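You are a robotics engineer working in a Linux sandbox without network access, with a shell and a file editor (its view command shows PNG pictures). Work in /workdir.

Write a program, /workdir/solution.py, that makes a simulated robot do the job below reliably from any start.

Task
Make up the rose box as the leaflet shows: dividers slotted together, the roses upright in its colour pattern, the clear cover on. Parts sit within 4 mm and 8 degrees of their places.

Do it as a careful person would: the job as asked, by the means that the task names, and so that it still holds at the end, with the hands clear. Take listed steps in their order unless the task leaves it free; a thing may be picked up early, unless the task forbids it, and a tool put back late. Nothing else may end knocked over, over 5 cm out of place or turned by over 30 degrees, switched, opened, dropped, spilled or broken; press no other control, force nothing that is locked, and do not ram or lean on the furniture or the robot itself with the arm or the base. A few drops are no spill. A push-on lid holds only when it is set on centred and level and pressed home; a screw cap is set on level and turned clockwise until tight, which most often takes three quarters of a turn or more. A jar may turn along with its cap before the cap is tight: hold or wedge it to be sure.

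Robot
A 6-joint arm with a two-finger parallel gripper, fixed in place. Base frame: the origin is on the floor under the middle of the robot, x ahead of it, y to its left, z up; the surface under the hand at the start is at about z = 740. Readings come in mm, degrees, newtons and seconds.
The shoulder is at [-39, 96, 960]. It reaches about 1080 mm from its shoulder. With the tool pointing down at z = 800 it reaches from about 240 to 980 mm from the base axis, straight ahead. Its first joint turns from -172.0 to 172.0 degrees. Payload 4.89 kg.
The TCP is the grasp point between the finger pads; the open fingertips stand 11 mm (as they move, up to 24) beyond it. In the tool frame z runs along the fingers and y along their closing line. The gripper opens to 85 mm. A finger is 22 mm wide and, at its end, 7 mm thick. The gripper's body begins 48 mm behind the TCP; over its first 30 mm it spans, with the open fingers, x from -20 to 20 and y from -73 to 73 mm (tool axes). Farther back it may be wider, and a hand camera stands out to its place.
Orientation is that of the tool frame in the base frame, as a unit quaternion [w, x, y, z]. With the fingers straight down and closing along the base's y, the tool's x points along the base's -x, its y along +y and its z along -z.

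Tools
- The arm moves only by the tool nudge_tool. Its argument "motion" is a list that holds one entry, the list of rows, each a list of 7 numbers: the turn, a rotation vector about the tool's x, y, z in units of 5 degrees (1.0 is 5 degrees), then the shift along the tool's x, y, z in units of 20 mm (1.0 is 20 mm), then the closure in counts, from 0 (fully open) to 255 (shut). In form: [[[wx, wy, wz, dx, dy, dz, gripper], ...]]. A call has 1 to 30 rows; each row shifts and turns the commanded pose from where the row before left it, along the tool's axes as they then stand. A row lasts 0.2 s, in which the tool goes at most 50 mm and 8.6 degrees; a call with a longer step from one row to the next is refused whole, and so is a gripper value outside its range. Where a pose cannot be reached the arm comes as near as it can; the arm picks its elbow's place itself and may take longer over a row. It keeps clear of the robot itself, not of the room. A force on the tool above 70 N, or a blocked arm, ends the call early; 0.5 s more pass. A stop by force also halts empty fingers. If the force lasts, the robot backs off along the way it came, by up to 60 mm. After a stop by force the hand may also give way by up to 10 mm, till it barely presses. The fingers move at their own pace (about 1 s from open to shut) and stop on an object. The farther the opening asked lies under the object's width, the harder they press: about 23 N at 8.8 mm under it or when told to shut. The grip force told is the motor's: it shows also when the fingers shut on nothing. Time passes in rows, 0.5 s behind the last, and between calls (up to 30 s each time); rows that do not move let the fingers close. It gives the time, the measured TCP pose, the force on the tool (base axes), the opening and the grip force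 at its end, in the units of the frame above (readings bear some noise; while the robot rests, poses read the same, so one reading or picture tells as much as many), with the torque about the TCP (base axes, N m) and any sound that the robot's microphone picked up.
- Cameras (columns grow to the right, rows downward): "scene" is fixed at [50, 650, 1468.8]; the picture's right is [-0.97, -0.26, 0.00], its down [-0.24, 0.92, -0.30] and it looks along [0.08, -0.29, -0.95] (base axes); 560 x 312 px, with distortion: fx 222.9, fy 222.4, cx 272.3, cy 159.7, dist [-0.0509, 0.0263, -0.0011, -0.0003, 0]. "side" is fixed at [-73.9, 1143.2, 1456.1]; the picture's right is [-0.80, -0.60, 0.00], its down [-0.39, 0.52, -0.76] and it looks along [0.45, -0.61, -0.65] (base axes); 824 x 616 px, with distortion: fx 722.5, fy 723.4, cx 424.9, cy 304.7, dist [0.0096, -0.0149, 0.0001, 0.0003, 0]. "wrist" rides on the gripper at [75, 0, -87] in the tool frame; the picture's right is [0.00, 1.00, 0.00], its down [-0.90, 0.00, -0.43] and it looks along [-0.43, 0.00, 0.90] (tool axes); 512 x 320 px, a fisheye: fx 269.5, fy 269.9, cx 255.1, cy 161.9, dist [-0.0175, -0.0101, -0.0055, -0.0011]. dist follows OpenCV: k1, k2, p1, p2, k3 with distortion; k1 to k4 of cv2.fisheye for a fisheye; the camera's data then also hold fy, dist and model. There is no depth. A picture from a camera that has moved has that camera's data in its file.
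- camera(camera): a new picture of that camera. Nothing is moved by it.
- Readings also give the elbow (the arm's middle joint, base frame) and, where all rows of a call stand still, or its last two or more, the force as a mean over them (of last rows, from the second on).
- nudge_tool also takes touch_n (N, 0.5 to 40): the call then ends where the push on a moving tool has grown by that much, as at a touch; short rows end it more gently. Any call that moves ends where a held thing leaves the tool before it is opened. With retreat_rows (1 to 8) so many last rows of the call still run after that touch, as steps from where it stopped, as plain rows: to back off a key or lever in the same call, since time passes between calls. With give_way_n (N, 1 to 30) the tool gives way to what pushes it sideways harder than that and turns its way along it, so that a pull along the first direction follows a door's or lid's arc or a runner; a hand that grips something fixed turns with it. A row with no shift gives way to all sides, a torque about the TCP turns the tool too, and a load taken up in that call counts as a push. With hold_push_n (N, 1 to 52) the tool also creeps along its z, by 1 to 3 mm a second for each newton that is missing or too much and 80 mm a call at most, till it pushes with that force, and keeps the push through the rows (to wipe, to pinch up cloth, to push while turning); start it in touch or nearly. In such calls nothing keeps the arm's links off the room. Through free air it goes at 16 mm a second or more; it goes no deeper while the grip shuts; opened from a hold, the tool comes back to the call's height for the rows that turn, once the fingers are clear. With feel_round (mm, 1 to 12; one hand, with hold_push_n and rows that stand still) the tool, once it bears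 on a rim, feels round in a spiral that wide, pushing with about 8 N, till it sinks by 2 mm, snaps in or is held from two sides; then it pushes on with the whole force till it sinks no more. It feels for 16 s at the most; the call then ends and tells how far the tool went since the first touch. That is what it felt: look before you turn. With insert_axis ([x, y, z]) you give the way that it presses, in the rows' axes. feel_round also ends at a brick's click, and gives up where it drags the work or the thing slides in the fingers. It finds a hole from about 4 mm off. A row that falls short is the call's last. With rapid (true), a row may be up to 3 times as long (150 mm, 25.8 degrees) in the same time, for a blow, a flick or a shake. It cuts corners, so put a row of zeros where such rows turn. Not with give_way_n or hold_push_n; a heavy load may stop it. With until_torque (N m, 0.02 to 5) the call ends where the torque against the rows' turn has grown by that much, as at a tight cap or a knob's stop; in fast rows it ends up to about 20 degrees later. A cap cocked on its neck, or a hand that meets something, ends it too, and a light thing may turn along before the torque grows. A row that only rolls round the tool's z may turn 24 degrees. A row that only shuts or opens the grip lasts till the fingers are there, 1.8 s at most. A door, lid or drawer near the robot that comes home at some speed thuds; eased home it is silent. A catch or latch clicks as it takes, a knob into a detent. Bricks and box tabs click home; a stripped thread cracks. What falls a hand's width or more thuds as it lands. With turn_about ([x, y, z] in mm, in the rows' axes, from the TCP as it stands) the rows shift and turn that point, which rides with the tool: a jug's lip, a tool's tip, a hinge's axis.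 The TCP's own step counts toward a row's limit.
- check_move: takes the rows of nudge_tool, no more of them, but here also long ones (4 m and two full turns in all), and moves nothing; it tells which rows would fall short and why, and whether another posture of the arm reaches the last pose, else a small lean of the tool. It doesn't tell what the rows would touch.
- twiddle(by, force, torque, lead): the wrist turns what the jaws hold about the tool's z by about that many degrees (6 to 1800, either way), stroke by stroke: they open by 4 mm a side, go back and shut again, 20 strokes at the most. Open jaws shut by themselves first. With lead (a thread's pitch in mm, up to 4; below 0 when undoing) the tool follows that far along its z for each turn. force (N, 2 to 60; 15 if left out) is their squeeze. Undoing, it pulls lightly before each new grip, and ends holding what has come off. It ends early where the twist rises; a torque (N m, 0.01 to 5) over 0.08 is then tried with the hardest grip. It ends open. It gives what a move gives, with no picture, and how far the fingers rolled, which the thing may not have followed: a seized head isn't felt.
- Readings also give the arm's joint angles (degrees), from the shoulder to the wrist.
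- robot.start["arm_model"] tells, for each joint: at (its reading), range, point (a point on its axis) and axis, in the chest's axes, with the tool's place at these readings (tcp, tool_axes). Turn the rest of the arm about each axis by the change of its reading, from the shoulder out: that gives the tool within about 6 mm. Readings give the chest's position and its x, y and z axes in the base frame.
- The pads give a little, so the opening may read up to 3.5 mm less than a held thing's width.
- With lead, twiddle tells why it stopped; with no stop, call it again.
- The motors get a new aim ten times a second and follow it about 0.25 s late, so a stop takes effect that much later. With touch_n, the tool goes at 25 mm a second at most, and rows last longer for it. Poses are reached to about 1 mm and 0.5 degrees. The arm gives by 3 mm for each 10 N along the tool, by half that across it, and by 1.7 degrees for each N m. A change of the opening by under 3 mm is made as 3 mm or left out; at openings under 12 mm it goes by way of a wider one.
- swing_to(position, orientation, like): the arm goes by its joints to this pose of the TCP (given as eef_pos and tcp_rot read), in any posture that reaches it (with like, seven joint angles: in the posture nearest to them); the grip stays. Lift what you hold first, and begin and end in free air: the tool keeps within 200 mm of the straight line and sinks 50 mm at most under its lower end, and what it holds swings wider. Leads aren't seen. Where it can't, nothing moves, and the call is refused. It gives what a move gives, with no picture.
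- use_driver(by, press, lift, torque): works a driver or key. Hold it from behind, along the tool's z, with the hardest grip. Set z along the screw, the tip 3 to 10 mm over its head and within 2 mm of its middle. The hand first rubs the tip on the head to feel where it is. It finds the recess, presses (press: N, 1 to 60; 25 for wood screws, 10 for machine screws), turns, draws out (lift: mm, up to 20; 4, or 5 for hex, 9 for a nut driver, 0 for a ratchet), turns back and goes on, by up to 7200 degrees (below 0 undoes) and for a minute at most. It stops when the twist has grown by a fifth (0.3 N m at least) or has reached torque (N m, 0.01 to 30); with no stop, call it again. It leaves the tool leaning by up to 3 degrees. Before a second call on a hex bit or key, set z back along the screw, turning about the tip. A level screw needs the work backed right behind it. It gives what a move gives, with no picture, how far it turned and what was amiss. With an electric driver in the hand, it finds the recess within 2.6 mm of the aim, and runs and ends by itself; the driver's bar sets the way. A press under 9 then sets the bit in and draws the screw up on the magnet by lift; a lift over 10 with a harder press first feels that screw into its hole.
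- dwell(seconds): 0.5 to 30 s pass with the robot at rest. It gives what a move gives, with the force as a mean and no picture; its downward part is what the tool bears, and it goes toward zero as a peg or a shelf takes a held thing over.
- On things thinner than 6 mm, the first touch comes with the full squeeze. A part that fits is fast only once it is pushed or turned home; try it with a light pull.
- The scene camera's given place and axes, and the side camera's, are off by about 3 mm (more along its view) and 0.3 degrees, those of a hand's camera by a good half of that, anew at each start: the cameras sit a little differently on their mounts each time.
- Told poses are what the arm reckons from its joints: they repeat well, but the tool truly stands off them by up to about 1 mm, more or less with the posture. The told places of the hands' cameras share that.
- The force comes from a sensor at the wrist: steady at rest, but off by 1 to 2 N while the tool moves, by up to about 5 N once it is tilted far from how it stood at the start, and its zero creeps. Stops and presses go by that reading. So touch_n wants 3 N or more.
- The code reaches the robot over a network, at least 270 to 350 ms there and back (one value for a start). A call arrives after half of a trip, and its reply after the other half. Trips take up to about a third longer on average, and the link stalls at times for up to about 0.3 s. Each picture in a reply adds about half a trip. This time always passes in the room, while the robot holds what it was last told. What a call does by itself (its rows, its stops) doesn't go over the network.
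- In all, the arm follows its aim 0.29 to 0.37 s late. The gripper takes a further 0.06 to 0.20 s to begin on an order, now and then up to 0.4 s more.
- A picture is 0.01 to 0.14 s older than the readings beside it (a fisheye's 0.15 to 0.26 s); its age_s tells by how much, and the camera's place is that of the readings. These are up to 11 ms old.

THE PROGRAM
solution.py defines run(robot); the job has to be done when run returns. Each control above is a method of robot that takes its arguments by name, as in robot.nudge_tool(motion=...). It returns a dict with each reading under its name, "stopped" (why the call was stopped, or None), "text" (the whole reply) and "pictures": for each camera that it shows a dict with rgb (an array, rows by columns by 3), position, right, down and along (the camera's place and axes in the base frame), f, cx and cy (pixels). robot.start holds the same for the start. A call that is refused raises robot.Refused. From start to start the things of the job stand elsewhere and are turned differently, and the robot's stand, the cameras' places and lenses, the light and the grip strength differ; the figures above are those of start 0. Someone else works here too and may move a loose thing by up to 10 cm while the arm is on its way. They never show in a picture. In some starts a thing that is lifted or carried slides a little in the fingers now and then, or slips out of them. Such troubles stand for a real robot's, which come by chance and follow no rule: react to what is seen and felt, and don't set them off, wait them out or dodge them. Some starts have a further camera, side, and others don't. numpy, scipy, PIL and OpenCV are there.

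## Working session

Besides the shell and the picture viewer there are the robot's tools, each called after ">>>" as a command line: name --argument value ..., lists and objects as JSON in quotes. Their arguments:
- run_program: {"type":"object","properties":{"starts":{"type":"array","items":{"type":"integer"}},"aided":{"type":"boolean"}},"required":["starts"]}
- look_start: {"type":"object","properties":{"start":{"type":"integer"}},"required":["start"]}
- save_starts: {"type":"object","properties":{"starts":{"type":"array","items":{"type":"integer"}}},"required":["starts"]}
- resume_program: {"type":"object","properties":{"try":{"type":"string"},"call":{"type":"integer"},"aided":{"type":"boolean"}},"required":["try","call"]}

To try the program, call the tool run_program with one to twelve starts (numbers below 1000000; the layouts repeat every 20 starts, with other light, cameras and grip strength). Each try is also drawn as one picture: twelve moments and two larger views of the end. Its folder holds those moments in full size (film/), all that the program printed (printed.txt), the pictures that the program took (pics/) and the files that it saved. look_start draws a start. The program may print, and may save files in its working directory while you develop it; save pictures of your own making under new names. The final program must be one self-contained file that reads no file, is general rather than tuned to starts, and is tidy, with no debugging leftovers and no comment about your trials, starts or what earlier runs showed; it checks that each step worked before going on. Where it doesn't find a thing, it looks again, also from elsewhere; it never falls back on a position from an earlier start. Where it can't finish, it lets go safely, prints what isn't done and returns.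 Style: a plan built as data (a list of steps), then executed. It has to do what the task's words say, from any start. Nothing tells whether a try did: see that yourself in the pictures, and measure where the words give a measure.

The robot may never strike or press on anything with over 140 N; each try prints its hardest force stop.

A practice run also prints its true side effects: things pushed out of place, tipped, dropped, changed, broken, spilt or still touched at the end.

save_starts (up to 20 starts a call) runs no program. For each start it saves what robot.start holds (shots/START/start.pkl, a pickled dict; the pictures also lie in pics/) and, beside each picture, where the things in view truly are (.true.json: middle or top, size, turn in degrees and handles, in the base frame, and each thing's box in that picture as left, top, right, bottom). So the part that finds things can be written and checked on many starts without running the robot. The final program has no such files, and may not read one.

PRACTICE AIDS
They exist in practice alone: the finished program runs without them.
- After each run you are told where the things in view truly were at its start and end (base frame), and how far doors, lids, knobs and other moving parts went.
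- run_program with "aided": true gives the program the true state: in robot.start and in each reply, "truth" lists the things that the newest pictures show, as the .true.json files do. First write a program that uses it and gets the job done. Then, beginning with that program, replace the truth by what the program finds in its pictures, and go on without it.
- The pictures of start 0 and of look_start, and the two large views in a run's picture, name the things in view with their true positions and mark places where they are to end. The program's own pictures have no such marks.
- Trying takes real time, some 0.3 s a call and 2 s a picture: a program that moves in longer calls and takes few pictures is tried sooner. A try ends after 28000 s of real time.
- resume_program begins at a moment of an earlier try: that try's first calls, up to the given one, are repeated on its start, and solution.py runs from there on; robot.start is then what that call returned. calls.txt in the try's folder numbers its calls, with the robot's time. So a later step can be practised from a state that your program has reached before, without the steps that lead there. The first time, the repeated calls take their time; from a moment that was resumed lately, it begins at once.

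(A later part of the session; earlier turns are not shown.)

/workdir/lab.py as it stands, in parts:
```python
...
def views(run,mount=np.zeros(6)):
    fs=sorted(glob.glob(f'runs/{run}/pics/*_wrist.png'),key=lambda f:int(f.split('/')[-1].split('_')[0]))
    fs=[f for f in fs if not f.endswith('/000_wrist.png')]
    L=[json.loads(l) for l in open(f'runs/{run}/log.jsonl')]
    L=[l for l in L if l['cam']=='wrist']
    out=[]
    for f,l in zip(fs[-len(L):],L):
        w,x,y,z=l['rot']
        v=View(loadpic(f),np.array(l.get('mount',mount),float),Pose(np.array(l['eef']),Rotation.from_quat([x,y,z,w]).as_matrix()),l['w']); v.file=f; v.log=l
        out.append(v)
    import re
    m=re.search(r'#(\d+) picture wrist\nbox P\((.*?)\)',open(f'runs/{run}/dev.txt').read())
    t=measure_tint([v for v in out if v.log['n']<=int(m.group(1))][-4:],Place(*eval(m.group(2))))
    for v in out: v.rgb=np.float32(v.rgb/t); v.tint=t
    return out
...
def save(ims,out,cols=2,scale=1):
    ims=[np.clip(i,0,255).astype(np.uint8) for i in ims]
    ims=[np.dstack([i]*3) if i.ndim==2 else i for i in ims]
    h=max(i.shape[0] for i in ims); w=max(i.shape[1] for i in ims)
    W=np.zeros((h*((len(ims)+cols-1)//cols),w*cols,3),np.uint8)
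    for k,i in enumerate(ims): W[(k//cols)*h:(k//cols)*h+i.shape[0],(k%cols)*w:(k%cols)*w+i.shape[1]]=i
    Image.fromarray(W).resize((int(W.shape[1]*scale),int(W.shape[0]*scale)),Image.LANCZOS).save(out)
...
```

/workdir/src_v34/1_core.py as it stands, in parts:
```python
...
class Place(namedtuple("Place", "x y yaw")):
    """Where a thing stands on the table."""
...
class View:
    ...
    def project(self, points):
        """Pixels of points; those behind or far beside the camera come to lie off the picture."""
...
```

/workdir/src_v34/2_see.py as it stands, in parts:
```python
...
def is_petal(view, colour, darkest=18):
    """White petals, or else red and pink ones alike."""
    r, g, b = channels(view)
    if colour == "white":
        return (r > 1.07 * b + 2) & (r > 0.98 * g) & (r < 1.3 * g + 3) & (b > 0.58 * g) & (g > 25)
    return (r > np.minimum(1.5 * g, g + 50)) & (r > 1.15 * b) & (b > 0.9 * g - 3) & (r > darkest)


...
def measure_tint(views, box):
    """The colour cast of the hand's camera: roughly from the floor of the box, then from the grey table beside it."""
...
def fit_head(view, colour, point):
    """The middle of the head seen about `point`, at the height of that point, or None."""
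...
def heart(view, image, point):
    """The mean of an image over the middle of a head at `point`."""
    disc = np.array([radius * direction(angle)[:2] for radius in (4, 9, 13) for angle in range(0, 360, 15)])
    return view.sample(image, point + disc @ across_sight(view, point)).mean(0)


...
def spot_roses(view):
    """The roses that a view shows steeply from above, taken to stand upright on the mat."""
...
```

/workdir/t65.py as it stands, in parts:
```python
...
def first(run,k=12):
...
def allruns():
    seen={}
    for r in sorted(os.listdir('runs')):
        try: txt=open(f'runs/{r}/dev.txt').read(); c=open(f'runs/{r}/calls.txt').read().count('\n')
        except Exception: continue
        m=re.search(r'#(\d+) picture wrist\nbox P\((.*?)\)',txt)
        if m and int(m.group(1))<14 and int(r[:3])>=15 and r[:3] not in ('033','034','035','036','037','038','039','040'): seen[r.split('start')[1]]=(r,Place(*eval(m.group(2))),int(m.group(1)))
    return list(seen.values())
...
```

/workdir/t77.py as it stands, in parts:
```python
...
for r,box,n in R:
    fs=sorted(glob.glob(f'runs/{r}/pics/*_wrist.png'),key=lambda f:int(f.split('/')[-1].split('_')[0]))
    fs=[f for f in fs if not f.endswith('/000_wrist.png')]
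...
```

>>> run_program --starts '[280,281,282,283,284,285,286,287,289,290,295,296]'

```text
start 280: the program ran to its end; ended at 1037 s after 567 calls; force stops 0; side effects: none; picture: runs/042_start280/film.png
truly, at the start (base frame, mm): long divider middle [518.0, 710.0, 766.0], turned -90.0 degrees; long divider middle [544.0, 710.0, 766.0], turned -90.0 degrees; short divider middle [440.0, 710.0, 766.0], turned -90.0 degrees; short divider middle [466.0, 710.0, 766.0], turned -90.0 degrees; short divider middle [492.0, 710.0, 766.0], turned -90.0 degrees; red paper rose middle [260.0, 529.0, 777.0], turned -12.0 degrees; pink paper rose middle [386.0, 741.0, 777.0], turned -90.0 degrees; pink paper rose middle [314.0, 876.0, 760.0], turned 29.0 degrees; red paper rose middle [386.0, 617.0, 777.0], turned -90.0 degrees; pink paper rose middle [324.0, 679.0, 777.0], turned -90.0 degrees; white paper rose middle [262.0, 741.0, 777.0], turned -90.0 degrees; white paper rose middle [386.0, 803.0, 777.0], turned -90.0 degrees; pink paper rose middle [261.0, 645.0, 777.0], turned 107.0 degrees; red paper rose middle [386.0, 679.0, 777.0], turned -90.0 degrees; pink paper rose middle [263.0, 414.0, 777.0], turned -28.0 degrees; pink paper rose middle [262.0, 803.0, 777.0], turned -90.0 degrees
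truly, at the end (base frame, mm): long divider middle [452.0, 425.0, 771.0], turned -90.0 degrees; long divider middle [395.0, 425.0, 771.0], turned -90.0 degrees; short divider middle [423.0, 483.0, 771.0], turned -180.0 degrees; short divider middle [424.0, 367.0, 771.0], turned -180.0 degrees; short divider middle [424.0, 425.0, 771.0], turned -180.0 degrees; red paper rose middle [482.0, 338.0, 782.0], turned -86.0 degrees; pink paper rose middle [367.0, 396.0, 782.0], turned -150.0 degrees; pink paper rose middle [366.0, 454.0, 782.0], turned 122.0 degrees; red paper rose middle [366.0, 336.0, 782.0], turned -45.0 degrees; pink paper rose middle [424.0, 338.0, 782.0], turned -45.0 degrees; white paper rose middle [424.0, 395.0, 782.0], turned -75.0 degrees; white paper rose middle [421.0, 453.0, 782.0], turned -75.0 degrees; pink paper rose middle [482.0, 454.0, 782.0], turned 32.0 degrees; red paper rose middle [367.0, 512.0, 782.0], turned -60.0 degrees; pink paper rose middle [481.0, 396.0, 782.0], turned -88.0 degrees; pink paper rose middle [424.0, 513.0, 782.0], turned -75.0 degrees
set a white rose: the part isn't in the fingers

start 281: the program ran to its end; ended at 1367 s after 769 calls; force stops 0; side effects: none; picture: runs/042_start281/film.png
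truly, at the start (base frame, mm): long divider middle [713.0, 373.0, 766.0], turned -45.0 degrees; long divider middle [731.0, 392.0, 766.0], turned -45.0 degrees; short divider middle [658.0, 318.0, 766.0], turned -45.0 degrees; short divider middle [676.0, 337.0, 766.0], turned -45.0 degrees; short divider middle [694.0, 355.0, 766.0], turned -45.0 degrees; red paper rose middle [554.0, 170.0, 777.0], turned -45.0 degrees; pink paper rose middle [598.0, 302.0, 777.0], turned -45.0 degrees; pink paper rose middle [510.0, 302.0, 777.0], turned -45.0 degrees; red paper rose middle [790.0, -23.0, 777.0], turned 130.0 degrees; pink paper rose middle [615.0, 197.0, 777.0], turned -46.0 degrees; white paper rose middle [510.0, 214.0, 777.0], turned -45.0 degrees; white paper rose middle [554.0, 346.0, 777.0], turned -45.0 degrees; pink paper rose middle [598.0, 127.0, 777.0], turned -45.0 degrees; red paper rose middle [641.0, 258.0, 777.0], turned -45.0 degrees; pink paper rose middle [554.0, 258.0, 777.0], turned -45.0 degrees; pink paper rose middle [450.0, 255.0, 777.0], turned 145.0 degrees
truly, at the end (base frame, mm): long divider middle [866.0, 126.0, 771.0], turned -45.0 degrees; long divider middle [825.0, 85.0, 771.0], turned -45.0 degrees; short divider middle [846.0, 106.0, 771.0], turned 45.0 degrees; short divider middle [887.0, 65.0, 771.0], turned 45.0 degrees; short divider middle [805.0, 147.0, 771.0], turned 45.0 degrees; red paper rose middle [742.0, 127.0, 782.0], turned -15.0 degrees; pink paper rose middle [865.0, 168.0, 782.0], turned 0.0 degrees; pink paper rose middle [783.0, 167.0, 782.0], turned -120.0 degrees; red paper rose middle [947.0, 86.0, 782.0], turned 159.0 degrees; pink paper rose middle [907.0, 127.0, 782.0], turned -16.0 degrees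; white paper rose middle [865.0, 85.0, 782.0], turned 0.0 degrees; white paper rose middle [824.0, 126.0, 782.0], turned -165.0 degrees; pink paper rose middle [906.0, 45.0, 782.0], turned -90.0 degrees; red paper rose middle [824.0, 209.0, 782.0], turned -30.0 degrees; pink paper rose middle [825.0, 46.0, 782.0], turned 0.0 degrees; pink paper rose middle [783.0, 86.0, 782.0], turned 160.0 degrees
slot in a long divider: stopped in row 4: the held thing left the tool
slot in a short divider: stopped in row 4: the held thing left the tool
set a white rose: the part isn't in the fingers
put the cover on: the box isn't where it was

start 282: the program ran to its end; ended at 1089 s after 624 calls; force stops 0; side effects: none; picture: runs/042_start282/film.png
truly, at the start (base frame, mm): long divider middle [568.0, 710.0, 766.0], turned -90.0 degrees; long divider middle [594.0, 710.0, 766.0], turned -90.0 degrees; short divider middle [490.0, 710.0, 766.0], turned -90.0 degrees; short divider middle [516.0, 710.0, 766.0], turned -90.0 degrees; short divider middle [542.0, 710.0, 766.0], turned -90.0 degrees; red paper rose middle [302.0, 527.0, 777.0], turned 176.0 degrees; pink paper rose middle [436.0, 741.0, 777.0], turned -90.0 degrees; pink paper rose middle [374.0, 803.0, 777.0], turned -90.0 degrees; red paper rose middle [304.0, 325.0, 777.0], turned -29.0 degrees; pink paper rose middle [374.0, 679.0, 777.0], turned -90.0 degrees; white paper rose middle [312.0, 741.0, 777.0], turned -90.0 degrees; white paper rose middle [436.0, 803.0, 777.0], turned -90.0 degrees; pink paper rose middle [282.0, 434.0, 777.0], turned -143.0 degrees; red paper rose middle [436.0, 679.0, 777.0], turned -90.0 degrees; pink paper rose middle [374.0, 741.0, 777.0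], turned -90.0 degrees; pink paper rose middle [312.0, 803.0, 777.0], turned -90.0 degrees
truly, at the end (base frame, mm): long divider middle [504.0, 425.0, 771.0], turned -90.0 degrees; long divider middle [446.0, 425.0, 771.0], turned -90.0 degrees; short divider middle [475.0, 483.0, 771.0], turned 180.0 degrees; short divider middle [476.0, 367.0, 771.0], turned -180.0 degrees; short divider middle [475.0, 425.0, 771.0], turned -180.0 degrees; red paper rose middle [417.0, 338.0, 782.0], turned 116.0 degrees; pink paper rose middle [533.0, 454.0, 782.0], turned -135.0 degrees; pink paper rose middle [476.0, 512.0, 782.0], turned -45.0 degrees; red paper rose middle [533.0, 338.0, 782.0], turned -89.0 degrees; pink paper rose middle [476.0, 338.0, 782.0], turned -45.0 degrees; white paper rose middle [475.0, 395.0, 782.0], turned -135.0 degrees; white paper rose middle [476.0, 454.0, 782.0], turned -45.0 degrees; pink paper rose middle [534.0, 397.0, 782.0], turned 159.0 degrees; red paper rose middle [534.0, 511.0, 782.0], turned -60.0 degrees; pink paper rose middle [417.0, 396.0, 782.0], turned -150.0 degrees; pink paper rose middle [417.0, 454.0, 782.0], turned -165.0 degrees
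set a red rose: the part isn't to be seen

start 283: the program ran to its end; ended at 798 s after 457 calls; force stops 0; side effects: none; picture: runs/042_start283/film.png
truly, at the start (base frame, mm): long divider middle [518.0, 710.0, 766.0], turned -90.0 degrees; long divider middle [544.0, 710.0, 766.0], turned -90.0 degrees; short divider middle [440.0, 710.0, 766.0], turned -90.0 degrees; short divider middle [466.0, 710.0, 766.0], turned -90.0 degrees; short divider middle [492.0, 710.0, 766.0], turned -90.0 degrees; red paper rose middle [262.0, 679.0, 777.0], turned -90.0 degrees; pink paper rose middle [386.0, 741.0, 777.0], turned -90.0 degrees; pink paper rose middle [326.0, 828.0, 777.0], turned 9.0 degrees; red paper rose middle [386.0, 617.0, 777.0], turned -90.0 degrees; pink paper rose middle [324.0, 679.0, 777.0], turned -90.0 degrees; white paper rose middle [262.0, 741.0, 777.0], turned -90.0 degrees; white paper rose middle [386.0, 803.0, 777.0], turned -90.0 degrees; pink paper rose middle [253.0, 518.0, 777.0], turned 40.0 degrees; red paper rose middle [386.0, 679.0, 777.0], turned -90.0 degrees; pink paper rose middle [324.0, 741.0, 777.0], turned -90.0 degrees; pink paper rose middle [262.0, 803.0, 777.0], turned -90.0 degrees
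truly, at the end (base frame, mm): long divider middle [453.0, 425.0, 771.0], turned -90.0 degrees; long divider middle [394.0, 425.0, 771.0], turned -90.0 degrees; short divider middle [424.0, 483.0, 771.0], turned 180.0 degrees; short divider middle [423.0, 367.0, 771.0], turned 180.0 degrees; short divider middle [424.0, 425.0, 771.0], turned 180.0 degrees; red paper rose middle [366.0, 513.0, 782.0], turned -76.0 degrees; pink paper rose middle [481.0, 456.0, 782.0], turned -135.0 degrees; pink paper rose middle [366.0, 455.0, 782.0], turned -66.0 degrees; red paper rose middle [480.0, 339.0, 782.0], turned -150.0 degrees; pink paper rose middle [423.0, 340.0, 782.0], turned -45.0 degrees; white paper rose middle [423.0, 397.0, 782.0], turned -135.0 degrees; white paper rose middle [424.0, 455.0, 782.0], turned -106.0 degrees; pink paper rose middle [481.0, 397.0, 782.0], turned -35.0 degrees; red paper rose middle [481.0, 513.0, 782.0], turned -60.0 degrees; pink paper rose middle [364.0, 397.0, 782.0], turned -165.0 degrees; pink paper rose middle [424.0, 513.0, 782.0], turned -76.0 degrees

start 284: the program ran to its end; ended at 924 s after 519 calls; force stops 0; side effects: none; picture: runs/042_start284/film.png
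truly, at the start (base frame, mm): long divider middle [518.0, 710.0, 766.0], turned -90.0 degrees; long divider middle [544.0, 710.0, 766.0], turned -90.0 degrees; short divider middle [440.0, 710.0, 766.0], turned -90.0 degrees; short divider middle [466.0, 710.0, 766.0], turned -90.0 degrees; short divider middle [492.0, 710.0, 766.0], turned -90.0 degrees; red paper rose middle [262.0, 679.0, 777.0], turned -90.0 degrees; pink paper rose middle [386.0, 741.0, 777.0], turned -90.0 degrees; pink paper rose middle [324.0, 803.0, 777.0], turned -90.0 degrees; red paper rose middle [254.0, 432.0, 777.0], turned 100.0 degrees; pink paper rose middle [324.0, 679.0, 777.0], turned -90.0 degrees; white paper rose middle [262.0, 741.0, 777.0], turned -90.0 degrees; white paper rose middle [386.0, 803.0, 777.0], turned -90.0 degrees; pink paper rose middle [262.0, 617.0, 777.0], turned -90.0 degrees; red paper rose middle [386.0, 679.0, 777.0], turned -90.0 degrees; pink paper rose middle [324.0, 741.0, 777.0], turned -90.0 degrees; pink paper rose middle [262.0, 803.0, 777.0], turned -90.0 degrees
truly, at the end (base frame, mm): long divider middle [453.0, 424.0, 771.0], turned -90.0 degrees; long divider middle [395.0, 424.0, 771.0], turned -90.0 degrees; short divider middle [425.0, 482.0, 771.0], turned 180.0 degrees; short divider middle [424.0, 367.0, 771.0], turned 180.0 degrees; short divider middle [425.0, 425.0, 771.0], turned 180.0 degrees; red paper rose middle [367.0, 514.0, 782.0], turned -75.0 degrees; pink paper rose middle [482.0, 454.0, 782.0], turned -135.0 degrees; pink paper rose middle [425.0, 512.0, 782.0], turned -45.0 degrees; red paper rose middle [482.0, 337.0, 782.0], turned 44.0 degrees; pink paper rose middle [424.0, 339.0, 782.0], turned -45.0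 degrees; white paper rose middle [424.0, 395.0, 782.0], turned -45.0 degrees; white paper rose middle [424.0, 454.0, 782.0], turned -45.0 degrees; pink paper rose middle [482.0, 395.0, 782.0], turned -165.0 degrees; red paper rose middle [483.0, 513.0, 782.0], turned -60.0 degrees; pink paper rose middle [366.0, 396.0, 782.0], turned -165.0 degrees; pink paper rose middle [367.0, 454.0, 782.0], turned -165.0 degrees

start 285: the program ran to its end; ended at 799 s after 464 calls; force stops 0; side effects: none; picture: runs/042_start285/film.png
truly, at the start (base frame, mm): long divider middle [768.0, -240.0, 766.0], turned -90.0 degrees; long divider middle [794.0, -240.0, 766.0], turned -90.0 degrees; short divider middle [690.0, -240.0, 766.0], turned -90.0 degrees; short divider middle [716.0, -240.0, 766.0], turned -90.0 degrees; short divider middle [742.0, -240.0, 766.0], turned -90.0 degrees; red paper rose middle [512.0, -271.0, 777.0], turned -90.0 degrees; pink paper rose middle [636.0, -209.0, 777.0], turned -90.0 degrees; pink paper rose middle [574.0, -147.0, 777.0], turned -90.0 degrees; red paper rose middle [636.0, -333.0, 777.0], turned -90.0 degrees; pink paper rose middle [527.0, -465.0, 777.0], turned -170.0 degrees; white paper rose middle [512.0, -209.0, 777.0], turned -90.0 degrees; white paper rose middle [636.0, -147.0, 777.0], turned -90.0 degrees; pink paper rose middle [512.0, -333.0, 777.0], turned -90.0 degrees; red paper rose middle [574.0, -344.0, 777.0], turned 160.0 degrees; pink paper rose middle [574.0, -209.0, 777.0], turned -90.0 degrees; pink paper rose middle [511.0, -135.0, 777.0], turned 32.0 degrees
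truly, at the end (base frame, mm): long divider middle [704.0, -523.0, 771.0], turned -90.0 degrees; long divider middle [646.0, -523.0, 771.0], turned -90.0 degrees; short divider middle [675.0, -465.0, 771.0], turned 0.0 degrees; short divider middle [675.0, -580.0, 771.0], turned 0.0 degrees; short divider middle [675.0, -522.0, 771.0], turned 0.0 degrees; red paper rose middle [617.0, -435.0, 782.0], turned -60.0 degrees; pink paper rose middle [733.0, -495.0, 782.0], turned -75.0 degrees; pink paper rose middle [676.0, -436.0, 782.0], turned -165.0 degrees; red paper rose middle [617.0, -609.0, 782.0], turned -150.0 degrees; pink paper rose middle [732.0, -552.0, 782.0], turned -126.0 degrees; white paper rose middle [675.0, -551.0, 782.0], turned -45.0 degrees; white paper rose middle [675.0, -493.0, 782.0], turned -135.0 degrees; pink paper rose middle [674.0, -609.0, 782.0], turned -135.0 degrees; red paper rose middle [733.0, -436.0, 782.0], turned -168.0 degrees; pink paper rose middle [617.0, -552.0, 782.0], turned -45.0 degrees; pink paper rose middle [617.0, -494.0, 782.0], turned 45.0 degrees

start 286: the program ran to its end; ended at 969 s after 552 calls; force stops 0; side effects: none; picture: runs/042_start286/film.png
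truly, at the start (base frame, mm): long divider middle [818.0, -190.0, 766.0], turned -90.0 degrees; long divider middle [844.0, -190.0, 766.0], turned -90.0 degrees; short divider middle [740.0, -190.0, 766.0], turned -90.0 degrees; short divider middle [766.0, -190.0, 766.0], turned -90.0 degrees; short divider middle [792.0, -190.0, 766.0], turned -90.0 degrees; red paper rose middle [587.0, -385.0, 777.0], turned 84.0 degrees; pink paper rose middle [686.0, -159.0, 777.0], turned -90.0 degrees; pink paper rose middle [624.0, -97.0, 777.0], turned -90.0 degrees; red paper rose middle [567.0, -554.0, 777.0], turned 157.0 degrees; pink paper rose middle [624.0, -221.0, 777.0], turned -90.0 degrees; white paper rose middle [558.0, -179.0, 777.0], turned -60.0 degrees; white paper rose middle [686.0, -97.0, 777.0], turned -90.0 degrees; pink paper rose middle [553.0, -262.0, 777.0], turned 147.0 degrees; red paper rose middle [686.0, -221.0, 777.0], turned -90.0 degrees; pink paper rose middle [624.0, -159.0, 777.0], turned -90.0 degrees; pink paper rose middle [549.0, -71.0, 777.0], turned -23.0 degrees
truly, at the end (base frame, mm): long divider middle [694.0, -473.0, 771.0], turned -90.0 degrees; long divider middle [753.0, -473.0, 771.0], turned -90.0 degrees; short divider middle [724.0, -415.0, 771.0], turned 0.0 degrees; short divider middle [723.0, -531.0, 771.0], turned 0.0 degrees; short divider middle [724.0, -472.0, 771.0], turned 0.0 degrees; red paper rose middle [780.0, -558.0, 782.0], turned 68.0 degrees; pink paper rose middle [781.0, -443.0, 782.0], turned -45.0 degrees; pink paper rose middle [723.0, -384.0, 782.0], turned -165.0 degrees; red paper rose middle [664.0, -559.0, 782.0], turned -159.0 degrees; pink paper rose middle [781.0, -501.0,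 782.0], turned -45.0 degrees; white paper rose middle [724.0, -501.0, 782.0], turned -45.0 degrees; white paper rose middle [724.0, -442.0, 782.0], turned -136.0 degrees; pink paper rose middle [724.0, -559.0, 782.0], turned 87.0 degrees; red paper rose middle [666.0, -385.0, 782.0], turned -76.0 degrees; pink paper rose middle [665.0, -500.0, 782.0], turned -45.0 degrees; pink paper rose middle [666.0, -442.0, 782.0], turned -9.0 degrees
set a red rose: the part isn't in the fingers

start 287: the program ran to its end; ended at 1139 s after 669 calls; force stops 0; side effects: none; picture: runs/042_start287/film.png
truly, at the start (base frame, mm): long divider middle [518.0, 710.0, 766.0], turned -90.0 degrees; long divider middle [544.0, 710.0, 766.0], turned -90.0 degrees; short divider middle [440.0, 710.0, 766.0], turned -90.0 degrees; short divider middle [466.0, 710.0, 766.0], turned -90.0 degrees; short divider middle [492.0, 710.0, 766.0], turned -90.0 degrees; red paper rose middle [274.0, 460.0, 777.0], turned -140.0 degrees; pink paper rose middle [386.0, 741.0, 777.0], turned -90.0 degrees; pink paper rose middle [236.0, 549.0, 777.0], turned -55.0 degrees; red paper rose middle [386.0, 617.0, 777.0], turned -90.0 degrees; pink paper rose middle [308.0, 678.0, 777.0], turned 163.0 degrees; white paper rose middle [262.0, 741.0, 777.0], turned -90.0 degrees; white paper rose middle [386.0, 803.0, 777.0], turned -90.0 degrees; pink paper rose middle [262.0, 617.0, 777.0], turned -90.0 degrees; red paper rose middle [386.0, 679.0, 777.0], turned -90.0 degrees; pink paper rose middle [324.0, 741.0, 777.0], turned -90.0 degrees; pink paper rose middle [262.0, 803.0, 777.0], turned -90.0 degrees
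truly, at the end (base frame, mm): long divider middle [452.0, 424.0, 771.0], turned -90.0 degrees; long divider middle [394.0, 424.0, 771.0], turned -90.0 degrees; short divider middle [423.0, 482.0, 771.0], turned 180.0 degrees; short divider middle [423.0, 367.0, 771.0], turned -180.0 degrees; short divider middle [423.0, 425.0, 771.0], turned -180.0 degrees; red paper rose middle [481.0, 337.0, 782.0], turned 162.0 degrees; pink paper rose middle [364.0, 395.0, 782.0], turned -135.0 degrees; pink paper rose middle [480.0, 396.0, 782.0], turned -131.0 degrees; red paper rose middle [364.0, 339.0, 782.0], turned -43.0 degrees; pink paper rose middle [480.0, 453.0, 782.0], turned 87.0 degrees; white paper rose middle [423.0, 394.0, 782.0], turned -45.0 degrees; white paper rose middle [423.0, 453.0, 782.0], turned -75.0 degrees; pink paper rose middle [424.0, 336.0, 782.0], turned -45.0 degrees; red paper rose middle [366.0, 510.0, 782.0], turned -64.0 degrees; pink paper rose middle [423.0, 511.0, 782.0], turned -75.0 degrees; pink paper rose middle [366.0, 453.0, 782.0], turned -165.0 degrees
set a red rose: the part isn't in the fingers
set a red rose: the part isn't in the fingers
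put the cover on: stopped in row 10: the held thing left the tool

start 289: the program ran to its end; ended at 1236 s after 700 calls; force stops 0; side effects: none; picture: runs/042_start289/film.png
truly, at the start (base frame, mm): long divider middle [618.0, 710.0, 766.0], turned -90.0 degrees; long divider middle [644.0, 710.0, 766.0], turned -90.0 degrees; short divider middle [540.0, 710.0, 766.0], turned -90.0 degrees; short divider middle [566.0, 710.0, 766.0], turned -90.0 degrees; short divider middle [592.0, 710.0, 766.0], turned -90.0 degrees; red paper rose middle [357.0, 469.0, 777.0], turned -146.0 degrees; pink paper rose middle [486.0, 741.0, 777.0], turned -90.0 degrees; pink paper rose middle [424.0, 803.0, 777.0], turned -90.0 degrees; red paper rose middle [486.0, 617.0, 777.0], turned -90.0 degrees; pink paper rose middle [376.0, 665.0, 777.0], turned 176.0 degrees; white paper rose middle [362.0, 741.0, 777.0], turned -90.0 degrees; white paper rose middle [486.0, 803.0, 777.0], turned -90.0 degrees; pink paper rose middle [559.0, 880.0, 760.0], turned 177.0 degrees; red paper rose middle [486.0, 679.0, 777.0], turned -90.0 degrees; pink paper rose middle [424.0, 741.0, 777.0], turned -90.0 degrees; pink paper rose middle [362.0, 803.0, 777.0], turned -90.0 degrees
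truly, at the end (base frame, mm): long divider middle [554.0, 425.0, 771.0], turned -90.0 degrees; long divider middle [496.0, 426.0, 771.0], turned -90.0 degrees; short divider middle [525.0, 484.0, 771.0], turned 180.0 degrees; short divider middle [525.0, 368.0, 771.0], turned -180.0 degrees; short divider middle [524.0, 425.0, 771.0], turned -180.0 degrees; red paper rose middle [582.0, 338.0, 782.0], turned 155.0 degrees; pink paper rose middle [525.0, 339.0, 782.0], turned -45.0 degrees; pink paper rose middle [466.0, 397.0, 782.0], turned -135.0 degrees; red paper rose middle [468.0, 339.0, 782.0], turned -150.0 degrees; pink paper rose middle [582.0, 397.0, 782.0], turned 115.0 degrees; white paper rose middle [525.0, 397.0, 782.0], turned -135.0 degrees; white paper rose middle [523.0, 454.0, 782.0], turned -45.0 degrees; pink paper rose middle [467.0, 454.0, 782.0], turned -105.0 degrees; red paper rose middle [583.0, 513.0, 782.0], turned -150.0 degrees; pink paper rose middle [583.0, 455.0, 782.0], turned -150.0 degrees; pink paper rose middle [524.0, 513.0, 782.0], turned -75.0 degrees
set a red rose: stopped in row 9: the held thing left the tool
put the cover on: stopped in row 4: the held thing left the tool

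start 290: the program ran to its end; ended at 804 s after 489 calls; force stops 0; side effects: none; picture: runs/042_start290/film.png
truly, at the start (base frame, mm): long divider middle [642.0, 303.0, 766.0], turned -45.0 degrees; long divider middle [660.0, 321.0, 766.0], turned -45.0 degrees; short divider middle [587.0, 247.0, 766.0], turned -45.0 degrees; short divider middle [605.0, 266.0, 766.0], turned -45.0 degrees; short divider middle [624.0, 284.0, 766.0], turned -45.0 degrees; red paper rose middle [477.0, 368.0, 760.0], turned -132.0 degrees; pink paper rose middle [527.0, 231.0, 777.0], turned -45.0 degrees; pink paper rose middle [499.0, 49.0, 777.0], turned 28.0 degrees; red paper rose middle [614.0, 144.0, 777.0], turned -45.0 degrees; pink paper rose middle [527.0, 144.0, 777.0], turned -45.0 degrees; white paper rose middle [439.0, 144.0, 777.0], turned -45.0 degrees; white paper rose middle [483.0, 275.0, 777.0], turned -45.0 degrees; pink paper rose middle [730.0, -165.0, 777.0], turned -105.0 degrees; red paper rose middle [680.0, -112.0, 777.0], turned 141.0 degrees; pink paper rose middle [571.0, 95.0, 777.0], turned -167.0 degrees; pink paper rose middle [395.0, 187.0, 777.0], turned -45.0 degrees
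truly, at the end (base frame, mm): long divider middle [797.0, 58.0, 771.0], turned -45.0 degrees; long divider middle [756.0, 17.0, 771.0], turned -45.0 degrees; short divider middle [736.0, 79.0, 771.0], turned 45.0 degrees; short divider middle [817.0, -3.0, 771.0], turned 45.0 degrees; short divider middle [776.0, 38.0, 771.0], turned 45.0 degrees; red paper rose middle [674.0, 58.0, 782.0], turned -47.0 degrees; pink paper rose middle [714.0, 100.0, 782.0], turned -120.0 degrees; pink paper rose middle [754.0, -24.0, 782.0], turned 72.0 degrees; red paper rose middle [756.0, 141.0, 782.0], turned -15.0 degrees; pink paper rose middle [798.0, 99.0, 782.0], turned -16.0 degrees; white paper rose middle [797.0, 16.0, 782.0], turned 0.0 degrees; white paper rose middle [755.0, 59.0, 782.0], turned -91.0 degrees; pink paper rose middle [838.0, 58.0, 782.0], turned -45.0 degrees; red paper rose middle [797.0, -65.0, 782.0], turned 111.0 degrees; pink paper rose middle [838.0, -24.0, 782.0], turned 149.0 degrees; pink paper rose middle [714.0, 17.0, 782.0], turned -30.0 degrees

start 295: the program ran to its end; ended at 1168 s after 639 calls; force stops 0; side effects: none; picture: runs/042_start295/film.png
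truly, at the start (base frame, mm): long divider middle [240.0, 768.0, 766.0], turned 0.0 degrees; long divider middle [240.0, 794.0, 766.0], turned 0.0 degrees; short divider middle [240.0, 690.0, 766.0], turned 0.0 degrees; short divider middle [240.0, 716.0, 766.0], turned 0.0 degrees; short divider middle [240.0, 742.0, 766.0], turned 0.0 degrees; red paper rose middle [271.0, 512.0, 777.0], turned 0.0 degrees; pink paper rose middle [209.0, 636.0, 777.0], turned 0.0 degrees; pink paper rose middle [147.0, 574.0, 777.0], turned 0.0 degrees; red paper rose middle [333.0, 636.0, 777.0], turned 0.0 degrees; pink paper rose middle [429.0, 494.0, 777.0], turned -31.0 degrees; white paper rose middle [209.0, 512.0, 777.0], turned 0.0 degrees; white paper rose middle [147.0, 636.0, 777.0], turned 0.0 degrees; pink paper rose middle [345.0, 501.0, 777.0], turned 59.0 degrees; red paper rose middle [271.0, 636.0, 777.0], turned 0.0 degrees; pink paper rose middle [209.0, 574.0, 777.0], turned 0.0 degrees; pink paper rose middle [136.0, 493.0, 777.0], turned -169.0 degrees
truly, at the end (base frame, mm): long divider middle [523.0, 646.0, 771.0], turned 0.0 degrees; long divider middle [523.0, 704.0, 771.0], turned 0.0 degrees; short divider middle [465.0, 675.0, 771.0], turned 89.0 degrees; short divider middle [581.0, 674.0, 771.0], turned 90.0 degrees; short divider middle [523.0, 675.0, 771.0], turned 90.0 degrees; red paper rose middle [435.0, 617.0, 782.0], turned 15.0 degrees; pink paper rose middle [494.0, 733.0, 782.0], turned 45.0 degrees; pink paper rose middle [435.0, 675.0, 782.0], turned -76.0 degrees; red paper rose middle [609.0, 616.0, 782.0], turned 45.0 degrees; pink paper rose middle [552.0, 733.0, 782.0], turned -2.0 degrees; white paper rose middle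 [552.0, 675.0, 782.0], turned 45.0 degrees; white paper rose middle [493.0, 675.0, 782.0], turned -45.0 degrees; pink paper rose middle [610.0, 675.0, 782.0], turned -2.0 degrees; red paper rose middle [435.0, 732.0, 782.0], turned 14.0 degrees; pink paper rose middle [551.0, 617.0, 782.0], turned 44.0 degrees; pink paper rose middle [494.0, 618.0, 782.0], turned -154.0 degrees
slot in a short divider: stopped in row 8: the held thing left the tool

start 296: the program ran to its end; ended at 886 s after 529 calls; force stops 0; side effects: none; picture: runs/042_start296/film.png
truly, at the start (base frame, mm): long divider middle [340.0, 568.0, 766.0], turned 0.0 degrees; long divider middle [340.0, 594.0, 766.0], turned 0.0 degrees; short divider middle [340.0, 490.0, 766.0], turned 0.0 degrees; short divider middle [340.0, 516.0, 766.0], turned 0.0 degrees; short divider middle [340.0, 542.0, 766.0], turned 0.0 degrees; red paper rose middle [371.0, 312.0, 777.0], turned 0.0 degrees; pink paper rose middle [309.0, 436.0, 777.0], turned 0.0 degrees; pink paper rose middle [247.0, 374.0, 777.0], turned 0.0 degrees; red paper rose middle [433.0, 436.0, 777.0], turned 0.0 degrees; pink paper rose middle [541.0, 296.0, 777.0], turned 115.0 degrees; white paper rose middle [309.0, 312.0, 777.0], turned 0.0 degrees; white paper rose middle [247.0, 436.0, 777.0], turned 0.0 degrees; pink paper rose middle [774.0, 289.0, 777.0], turned 104.0 degrees; red paper rose middle [371.0, 436.0, 777.0], turned 0.0 degrees; pink paper rose middle [309.0, 374.0, 777.0], turned 0.0 degrees; pink paper rose middle [247.0, 312.0, 777.0], turned 0.0 degrees
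truly, at the end (base frame, mm): long divider middle [625.0, 501.0, 771.0], turned 0.0 degrees; long divider middle [625.0, 443.0, 771.0], turned 0.0 degrees; short divider middle [567.0, 473.0, 771.0], turned 89.0 degrees; short divider middle [683.0, 473.0, 771.0], turned 90.0 degrees; short divider middle [625.0, 473.0, 771.0], turned 90.0 degrees; red paper rose middle [536.0, 415.0, 782.0], turned -45.0 degrees; pink paper rose middle [595.0, 530.0, 782.0], turned 45.0 degrees; pink paper rose middle [538.0, 472.0, 782.0], turned -60.0 degrees; red paper rose middle [711.0, 414.0, 782.0], turned -48.0 degrees; pink paper rose middle [654.0, 528.0, 782.0], turned 171.0 degrees; white paper rose middle [655.0, 472.0, 782.0], turned -45.0 degrees; white paper rose middle [595.0, 472.0, 782.0], turned -45.0 degrees; pink paper rose middle [711.0, 472.0, 782.0], turned 85.0 degrees; red paper rose middle [537.0, 530.0, 782.0], turned 30.0 degrees; pink paper rose middle [654.0, 414.0, 782.0], turned 45.0 degrees; pink paper rose middle [596.0, 414.0, 782.0], turned 30.0 degrees
set a red rose: the part isn't in the fingers
```

```bash
cd /workdir; for r in runs/042_*; do echo $r $(grep "^cover" $r/dev.txt | tail -1) ; done; ls runs/042_start280 runs/042_start280/film; python3 - <<'E'
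from PIL import Image
import glob
print(Image.open('runs/042_start280/film.png').size)
for f in sorted(glob.glob('runs/042_start280/film/*'))[-3:]: print(f,Image.open(f).size)
E
```

```text
runs/042_start280 cover P(423.9,424.3,90.00) (P(424.1,424.3,89.82) 819.29 [0.18 0.16])
runs/042_start281 cover P(843.8,106.4,135.00) (P(844.3,106.3,134.94) 820.46 [ 0.17 -0.02])
runs/042_start282 cover P(476.3,424.8,90.00) (P(477.0,424.9,90.05) 820.57 [-0.08 0.17])
runs/042_start283 cover P(423.2,425.9,90.00) (P(423.9,426.2,89.81) 820.10 [0.21 0.21])
runs/042_start284 cover P(424.0,424.5,90.00) (P(424.2,424.3,89.75) 819.68 [0.05 0.1 ])
runs/042_start285 cover P(675.5,-524.4,90.00) (P(676.3,-523.3,89.93) 819.88 [ 0.13 -0.17])
runs/042_start286 cover P(722.5,-472.6,90.00) (P(723.0,-472.0,89.69) 820.41 [ 0.14 -0.22])
runs/042_start287 cover P(423.1,424.5,90.00) (P(423.7,424.3,90.22) 820.81 [0.13 0.23])
runs/042_start289 cover P(524.1,426.5,90.00) (P(524.7,426.7,90.32) 820.42 [0.16 0.06])
runs/042_start290 cover P(776.8,38.3,135.00) (P(776.1,38.1,134.79) 818.66 [ 0.47 -0.17])
runs/042_start295 cover P(526.3,673.3,0.00) (P(524.3,675.0,-0.61) 820.32 [0.09 0.15])
runs/042_start296 cover P(625.1,472.0,0.00) (P(624.8,472.5,-0.16) 819.91 [0.11 0.33])
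runs/042_start280:
calls.txt
dev.txt
film
film.png
log.jsonl
pics
printed.txt
solution.py

runs/042_start280/film:
00_0s.png
01_43s.png
02_81s.png
03_123s.png
04_178s.png
05_254s.png
06_351s.png
07_490s.png
08_673s.png
09_788s.png
10_924s.png
11_1037s.png
(1280, 1000)
runs/042_start280/film/09_788s.png (640, 400)
runs/042_start280/film/10_924s.png (640, 400)
runs/042_start280/film/11_1037s.png (640, 400)
```

View /workdir/runs/042_start281/film.png

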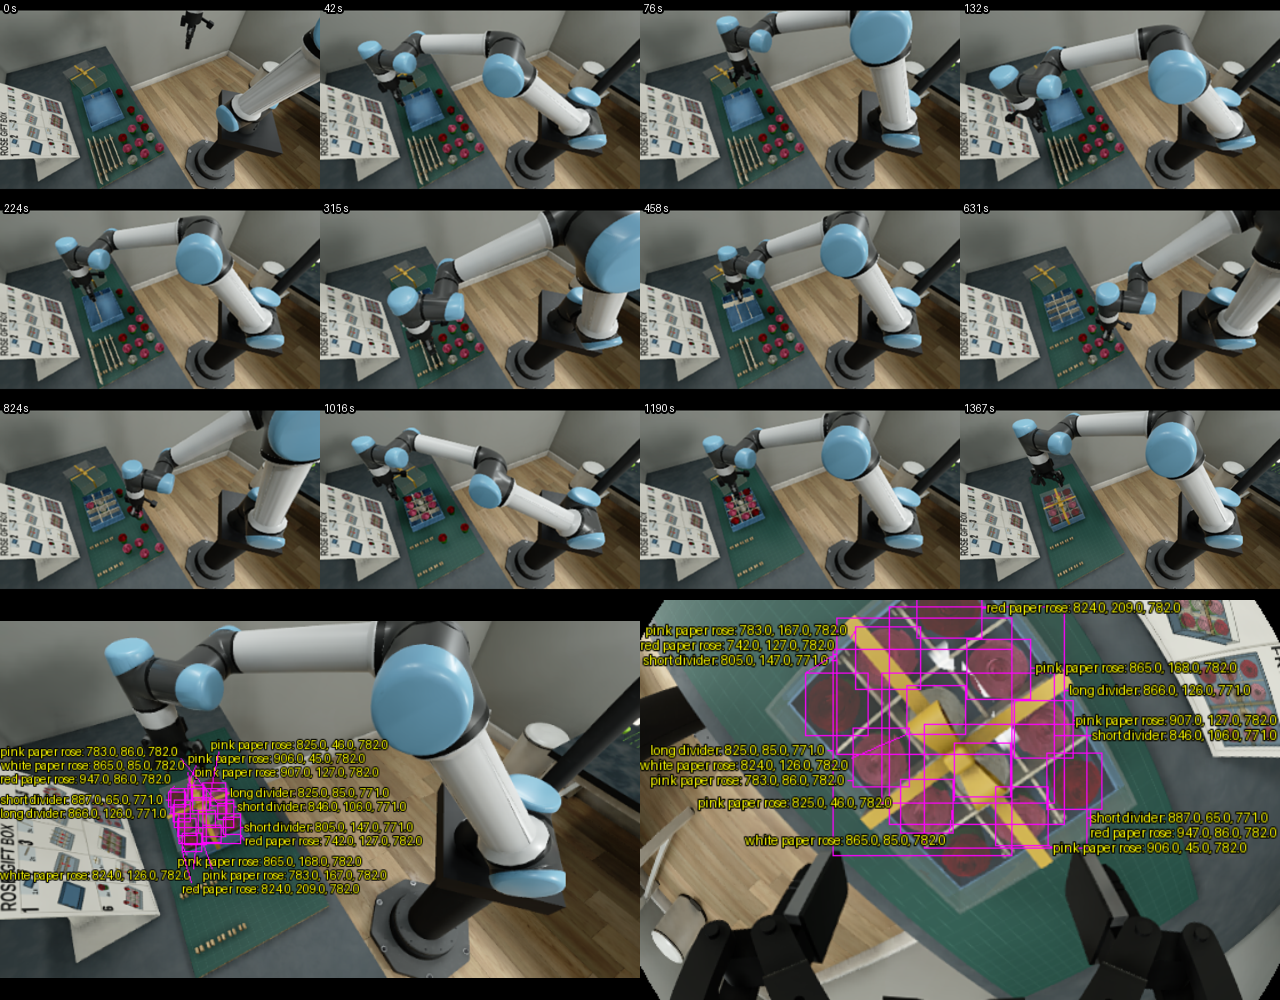

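```bash
cd /workdir && cat > ends.py <<'E'
import sys,glob,json,numpy as np
from lab import *
ims=[]
for r in sorted(glob.glob(f'runs/{sys.argv[1]}_*')):
    fs=sorted(glob.glob(f'{r}/pics/*_wrist.png'),key=lambda f:int(f.split('/')[-1].split('_')[0]))
    im=np.array(Image.open(fs[-1]).convert('RGB')).copy(); cv2.putText(im,r[-3:],(5,25),0,0.8,(255,255,0),2); ims.append(im[:290,60:450]*1.15)
save(ims,'o.png',4,0.85)
E
python3 ends.py 042; for s in 280 281 282 286 287 296; do echo == $s; grep -v "^   #" runs/042_start$s/dev.txt | grep -B5 "SETBACK" | cut -c1-200 | grep -v "^--" ; done
```

```text
== 280
  in cell (29.00 0) None
  rose white [387.05 802.66 789.  ] [387.02 802.63 788.9 ] 0.05
   rose match [387.47 801.83 793.57] 10.16 -44.76 1.00
  grip 0 (4 1) 75.05 -269.95
  hover (0.46 0.01)
SETBACK the part isn't in the fingers
== 281
STEP slot in a long divider (231.00 0 -29.00)
  box P(847.3,106.3,134.87)
  blobs ((P(654.1,317.5,135.00) 173.95 9.90) (P(672.9,336.3,135.00) 173.95 10.61) (P(707.6,369.0,135.00) 230.52 16.97) (P(689.4,352.3,135.00) 174.66 14.14) (P(698.0,420.2,137.49) 144.18 15.91))
  blobs ((P(656.8,319.3,134.27) 174.72 8.20) (P(674.7,337.2,134.51) 174.68 6.30) (P(711.2,372.2,135.00) 230.52 9.90) (P(693.0,354.5,135.00) 174.66 7.07) (P(730.1,391.5,135.21) 231.22 9.37))
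divider P(712.0,373.4,-45.22)
SETBACK stopped in row 4: the held thing left the tool
STEP slot in a short divider (173.00 0 0)
  box P(845.7,106.9,134.92)
  blobs ((P(674.6,336.9,134.68) 173.96 5.34) (P(638.4,336.3,135.00) 122.33 5.66) (P(693.7,355.0,135.00) 173.95 5.66))
  blobs ((P(656.7,318.1,135.00) 173.95 5.66) (P(674.5,336.8,134.74) 175.38 7.03) (P(691.5,354.4,135.00) 174.66 8.49))
divider P(692.5,356.4,-45.24)
SETBACK stopped in row 4: the held thing left the tool
  box P(843.8,106.2,134.89)
  in cell (29.00 0) None
  rose white [552.81 346.06 789.  ] [552.93 345.91 788.06] 0.17
   rose match [551.83 345.26 793.89] 8.32 -148.17 0.99
  grip 0 (4 1) -0.11 -45.11
SETBACK the part isn't in the fingers
   cover fit [-0.63 -0.   -0.72 -0.41  0.1   0.03] [28 34 31 31 15 19 18 15]
cover P(1094.3,-94.0,153.00) (P(1093.3,-96.1,154.30) 814.22 [-0.04 -0.11])
  way (False 35)
   cover fit [-0.17 -0.21  1.16  0.23 -0.26 -0.07] [ 0 11 16 15  0  0 12 12]
  held None P(844.0,105.8,134.97) [0.27 0.03 1.16]
SETBACK the box isn't where it was
== 282
  in cell (87.00 58.00) None
  box P(475.8,424.6,90.02)
survey () P(473.8,113.6,114.00) 10 ((p [419. 397.]) (p [419. 456.]) (r [334. 605.]) (w [482. 459.]) (r [419. 342.]) (p [539. 397.]) (p [478. 515.]) (p [538. 456.]) (r [539. 516.]) (r [537. 340.]))
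  box P(476.0,424.7,90.05)
survey (P(284.8,764.6,90.00)) P(474.0,113.7,117.00) 11 ((p [419. 397.]) (p [535. 396.]) (p [533. 455.]) (r [334. 606.]) (p [419. 456.]) (r [534. 340.]) (r [535. 513.]) (p [476. 514.]) (w [482. 458.]) 
SETBACK the part isn't to be seen
== 286
  in cell (87.00 58.00) None
  rose red [ 686.18 -220.76  789.  ] [ 686.15 -220.82  790.92] 0.12
   rose match [ 685.97 -221.07  786.45] 11.82 157.77 0.96
  grip 0 (1.50 -1.50) -15.40 -0.40
  hover (0.20 0.19)
SETBACK the part isn't in the fingers
== 287
  in cell (-87.00 58.00) None
  rose red [387.52 617.07 789.  ] [387.39 617.14 789.52] 0.14
   rose match [386.94 616.91 789.26] 8.74 -156.62 0.98
  grip 0 (1.50 -1.50) 45.02 -269.98
  hover (0.74 0.05)
SETBACK the part isn't in the fingers
  in cell (-87.00 58.00) (red [-1.43  2.33])
  rose red [362.88 335.64 789.  ] [362.65 335.89 794.56] 0.35
   rose match [361.83 335.3  798.87] 11.73 -129.66 0.99
  grip 0 (0 0) -269.99 -269.99
  hover (1.04 0.10)
SETBACK the part isn't in the fingers
STEP put the cover on ()
   cover match 0.93
   cover fit [ 0.04 -0.09  0.74 -0.02 -0.57  0.01] [30 30 34 34  3  3  8  9]
cover P(454.4,92.2,123.00) (P(453.6,92.0,124.46) 816.07 [0.06 0.15])
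  way (False 0)
SETBACK stopped in row 10: the held thing left the tool
== 296
  box P(625.0,471.7,179.83)
  in cell (-87.00 58.00) None
  rose red [433.34 436.21 789.  ] [433.31 436.23 788.46] 0.03
   rose match [433.28 436.01 790.21] 1.61 -133.87 0.98
  grip 0 (1.50 -1.50) 44.83 -0.17
SETBACK the part isn't in the fingers
```

View /workdir/o.png

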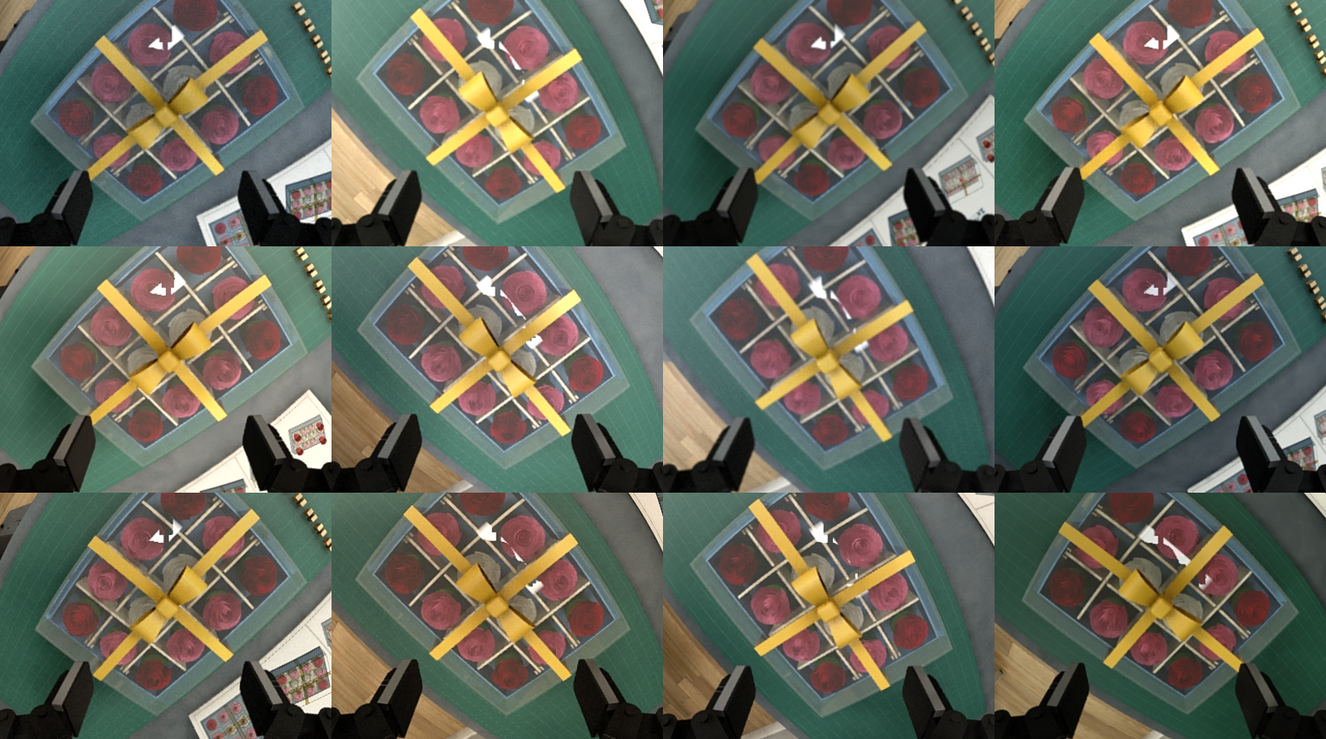

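```bash
cd /workdir && cat > t78.py <<'E'
from t65 import *
import lab; lab.note=lambda *a:None
ims=[]
for s in (280,281,286,287,296):
    r=f'042_start{s}'; txt=open(f'runs/{r}/dev.txt').read()
    ns=[int(x) for x in re.findall(r"#(\d+) picture wrist\nSETBACK the part isn't in the f",txt)]
    V={v.log['n']:v for v in first(r,999) if v.log['n'] in ns}
    for n in ns: ims.append(V[n].rgb[:, 96:416]*1.3)
r='042_start282'; txt=open(f'runs/{r}/dev.txt').read()
i=txt.index("SETBACK the part isn't to be"); ns=[int(x) for x in re.findall(r"#(\d+) picture wrist",txt[:i])]
print(txt[i-700:i+900])
A=first(r,999); V={v.log['n']:v for v in A if v.log['n'] in ns[-1:]}
box=Place(476,424.7,90.05); t=measure_tint(A[1:5],box)
for n in ns[-1:]:
    v=V[n]; v.rgb=np.float32(v.rgb/t); ims.append(v.rgb[:,96:416]*1.3); ims.append(255*is_petal(v,'red')[:,96:416]); p=np.array([334,605,789.]); print(n,v.project(p),heart(v,v.rgb,p),spot_roses(v),fit_head(v,'red',p))
save(ims,'o.png',4)
E
python3 t78.py
```

```text
781.80 [287.2, 470.5, 960.7] F [-0.4, -0.1, -0.1] M [0.06, -0.02, 0.01] w 85.20 0.10   
   #444 picture wrist
   #445 t 784.50 [287.6, 649.9, 960.8] F [-0.4, 0.1, -0.8] M [0.01, -0.03, 0.01] w 85.20 0.00   
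   #446 picture wrist
   #447 t 787.30 [287.9, 830.4, 959.8] F [-0.5, 1.0, -0.1] M [-0.12, -0.05, 0.01] w 85.20 0.00   
   #448 picture wrist
survey (P(284.8,764.6,90.00)) P(474.0,113.7,117.00) 11 ((p [419. 397.]) (p [535. 396.]) (p [533. 455.]) (r [334. 606.]) (p [419. 456.]) (r [534. 340.]) (r [535. 513.]) (p [476. 514.]) (w [482. 458.]) (r [419. 342.]) (p [479. 340.]))
   #449 t 795.80 [366.0, 673.9, 875.2] F [-0.1, 0.3, 0.3] M [-0.02, 0.01, 0.01] w 85.20 0.00   
   #450 picture wrist
SETBACK the part isn't to be seen
   #451 t 797.70 [365.7, 674.2, 900.1] F [-0.4, 0.3, -0.3] M [-0.02, -0.02, 0.0] w 85.20 0.10   
STEP clear stray roses ()
   #452 t 800.40 [471.9, 424.8, 900.1] F [-0.4, 0.7, 0.2] M [-0.09, -0.03, 0.01] w 85.20 0.00   
   #453 picture wrist
  box P(476.0,424.7,90.06)
   #454 t 805.00 [394.8, 110.2, 960.2] F [-0.8, 0.4, 0.3] M [-0.05, -0.08, 0.01] w 85.20 0.20   
   #455 picture wrist
   #456 t 807.70 [396.1, 290.9, 959.7] F [-0.1, 0.4, -0.1] M [-0.04, 0.01, 0.01] w 85.20 0.00   
   #457 picture wrist
   #458 t 810.30 [396.2, 470.5, 959.9] F [-0.3, 0.3, -0.1] M [-0.02, -0.01, 0.01] w 85.20 0.00   
   #459 picture wrist
   #460 t 813.00 [397.0, 650.2, 960.6] F [-0.4, 0.7, -0.3] M [-0.09, -0.04, 0.01] w 85.20 0.10   
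   #461 picture wrist
   #462 t 815.50 [393.1, 820.6, 960.7] F [-0.3, 0.7, 0.1] M [-0.09, -0.02, -0.01] w 85.20 0.00   
   #463 picture wrist
450 [258.511  41.264] [19.38   0.389  0.436] [Rose(colour='pink', head=array([481.326, 509.323, 789.   ]), axis=array([0., 0., 1.]))] None
```

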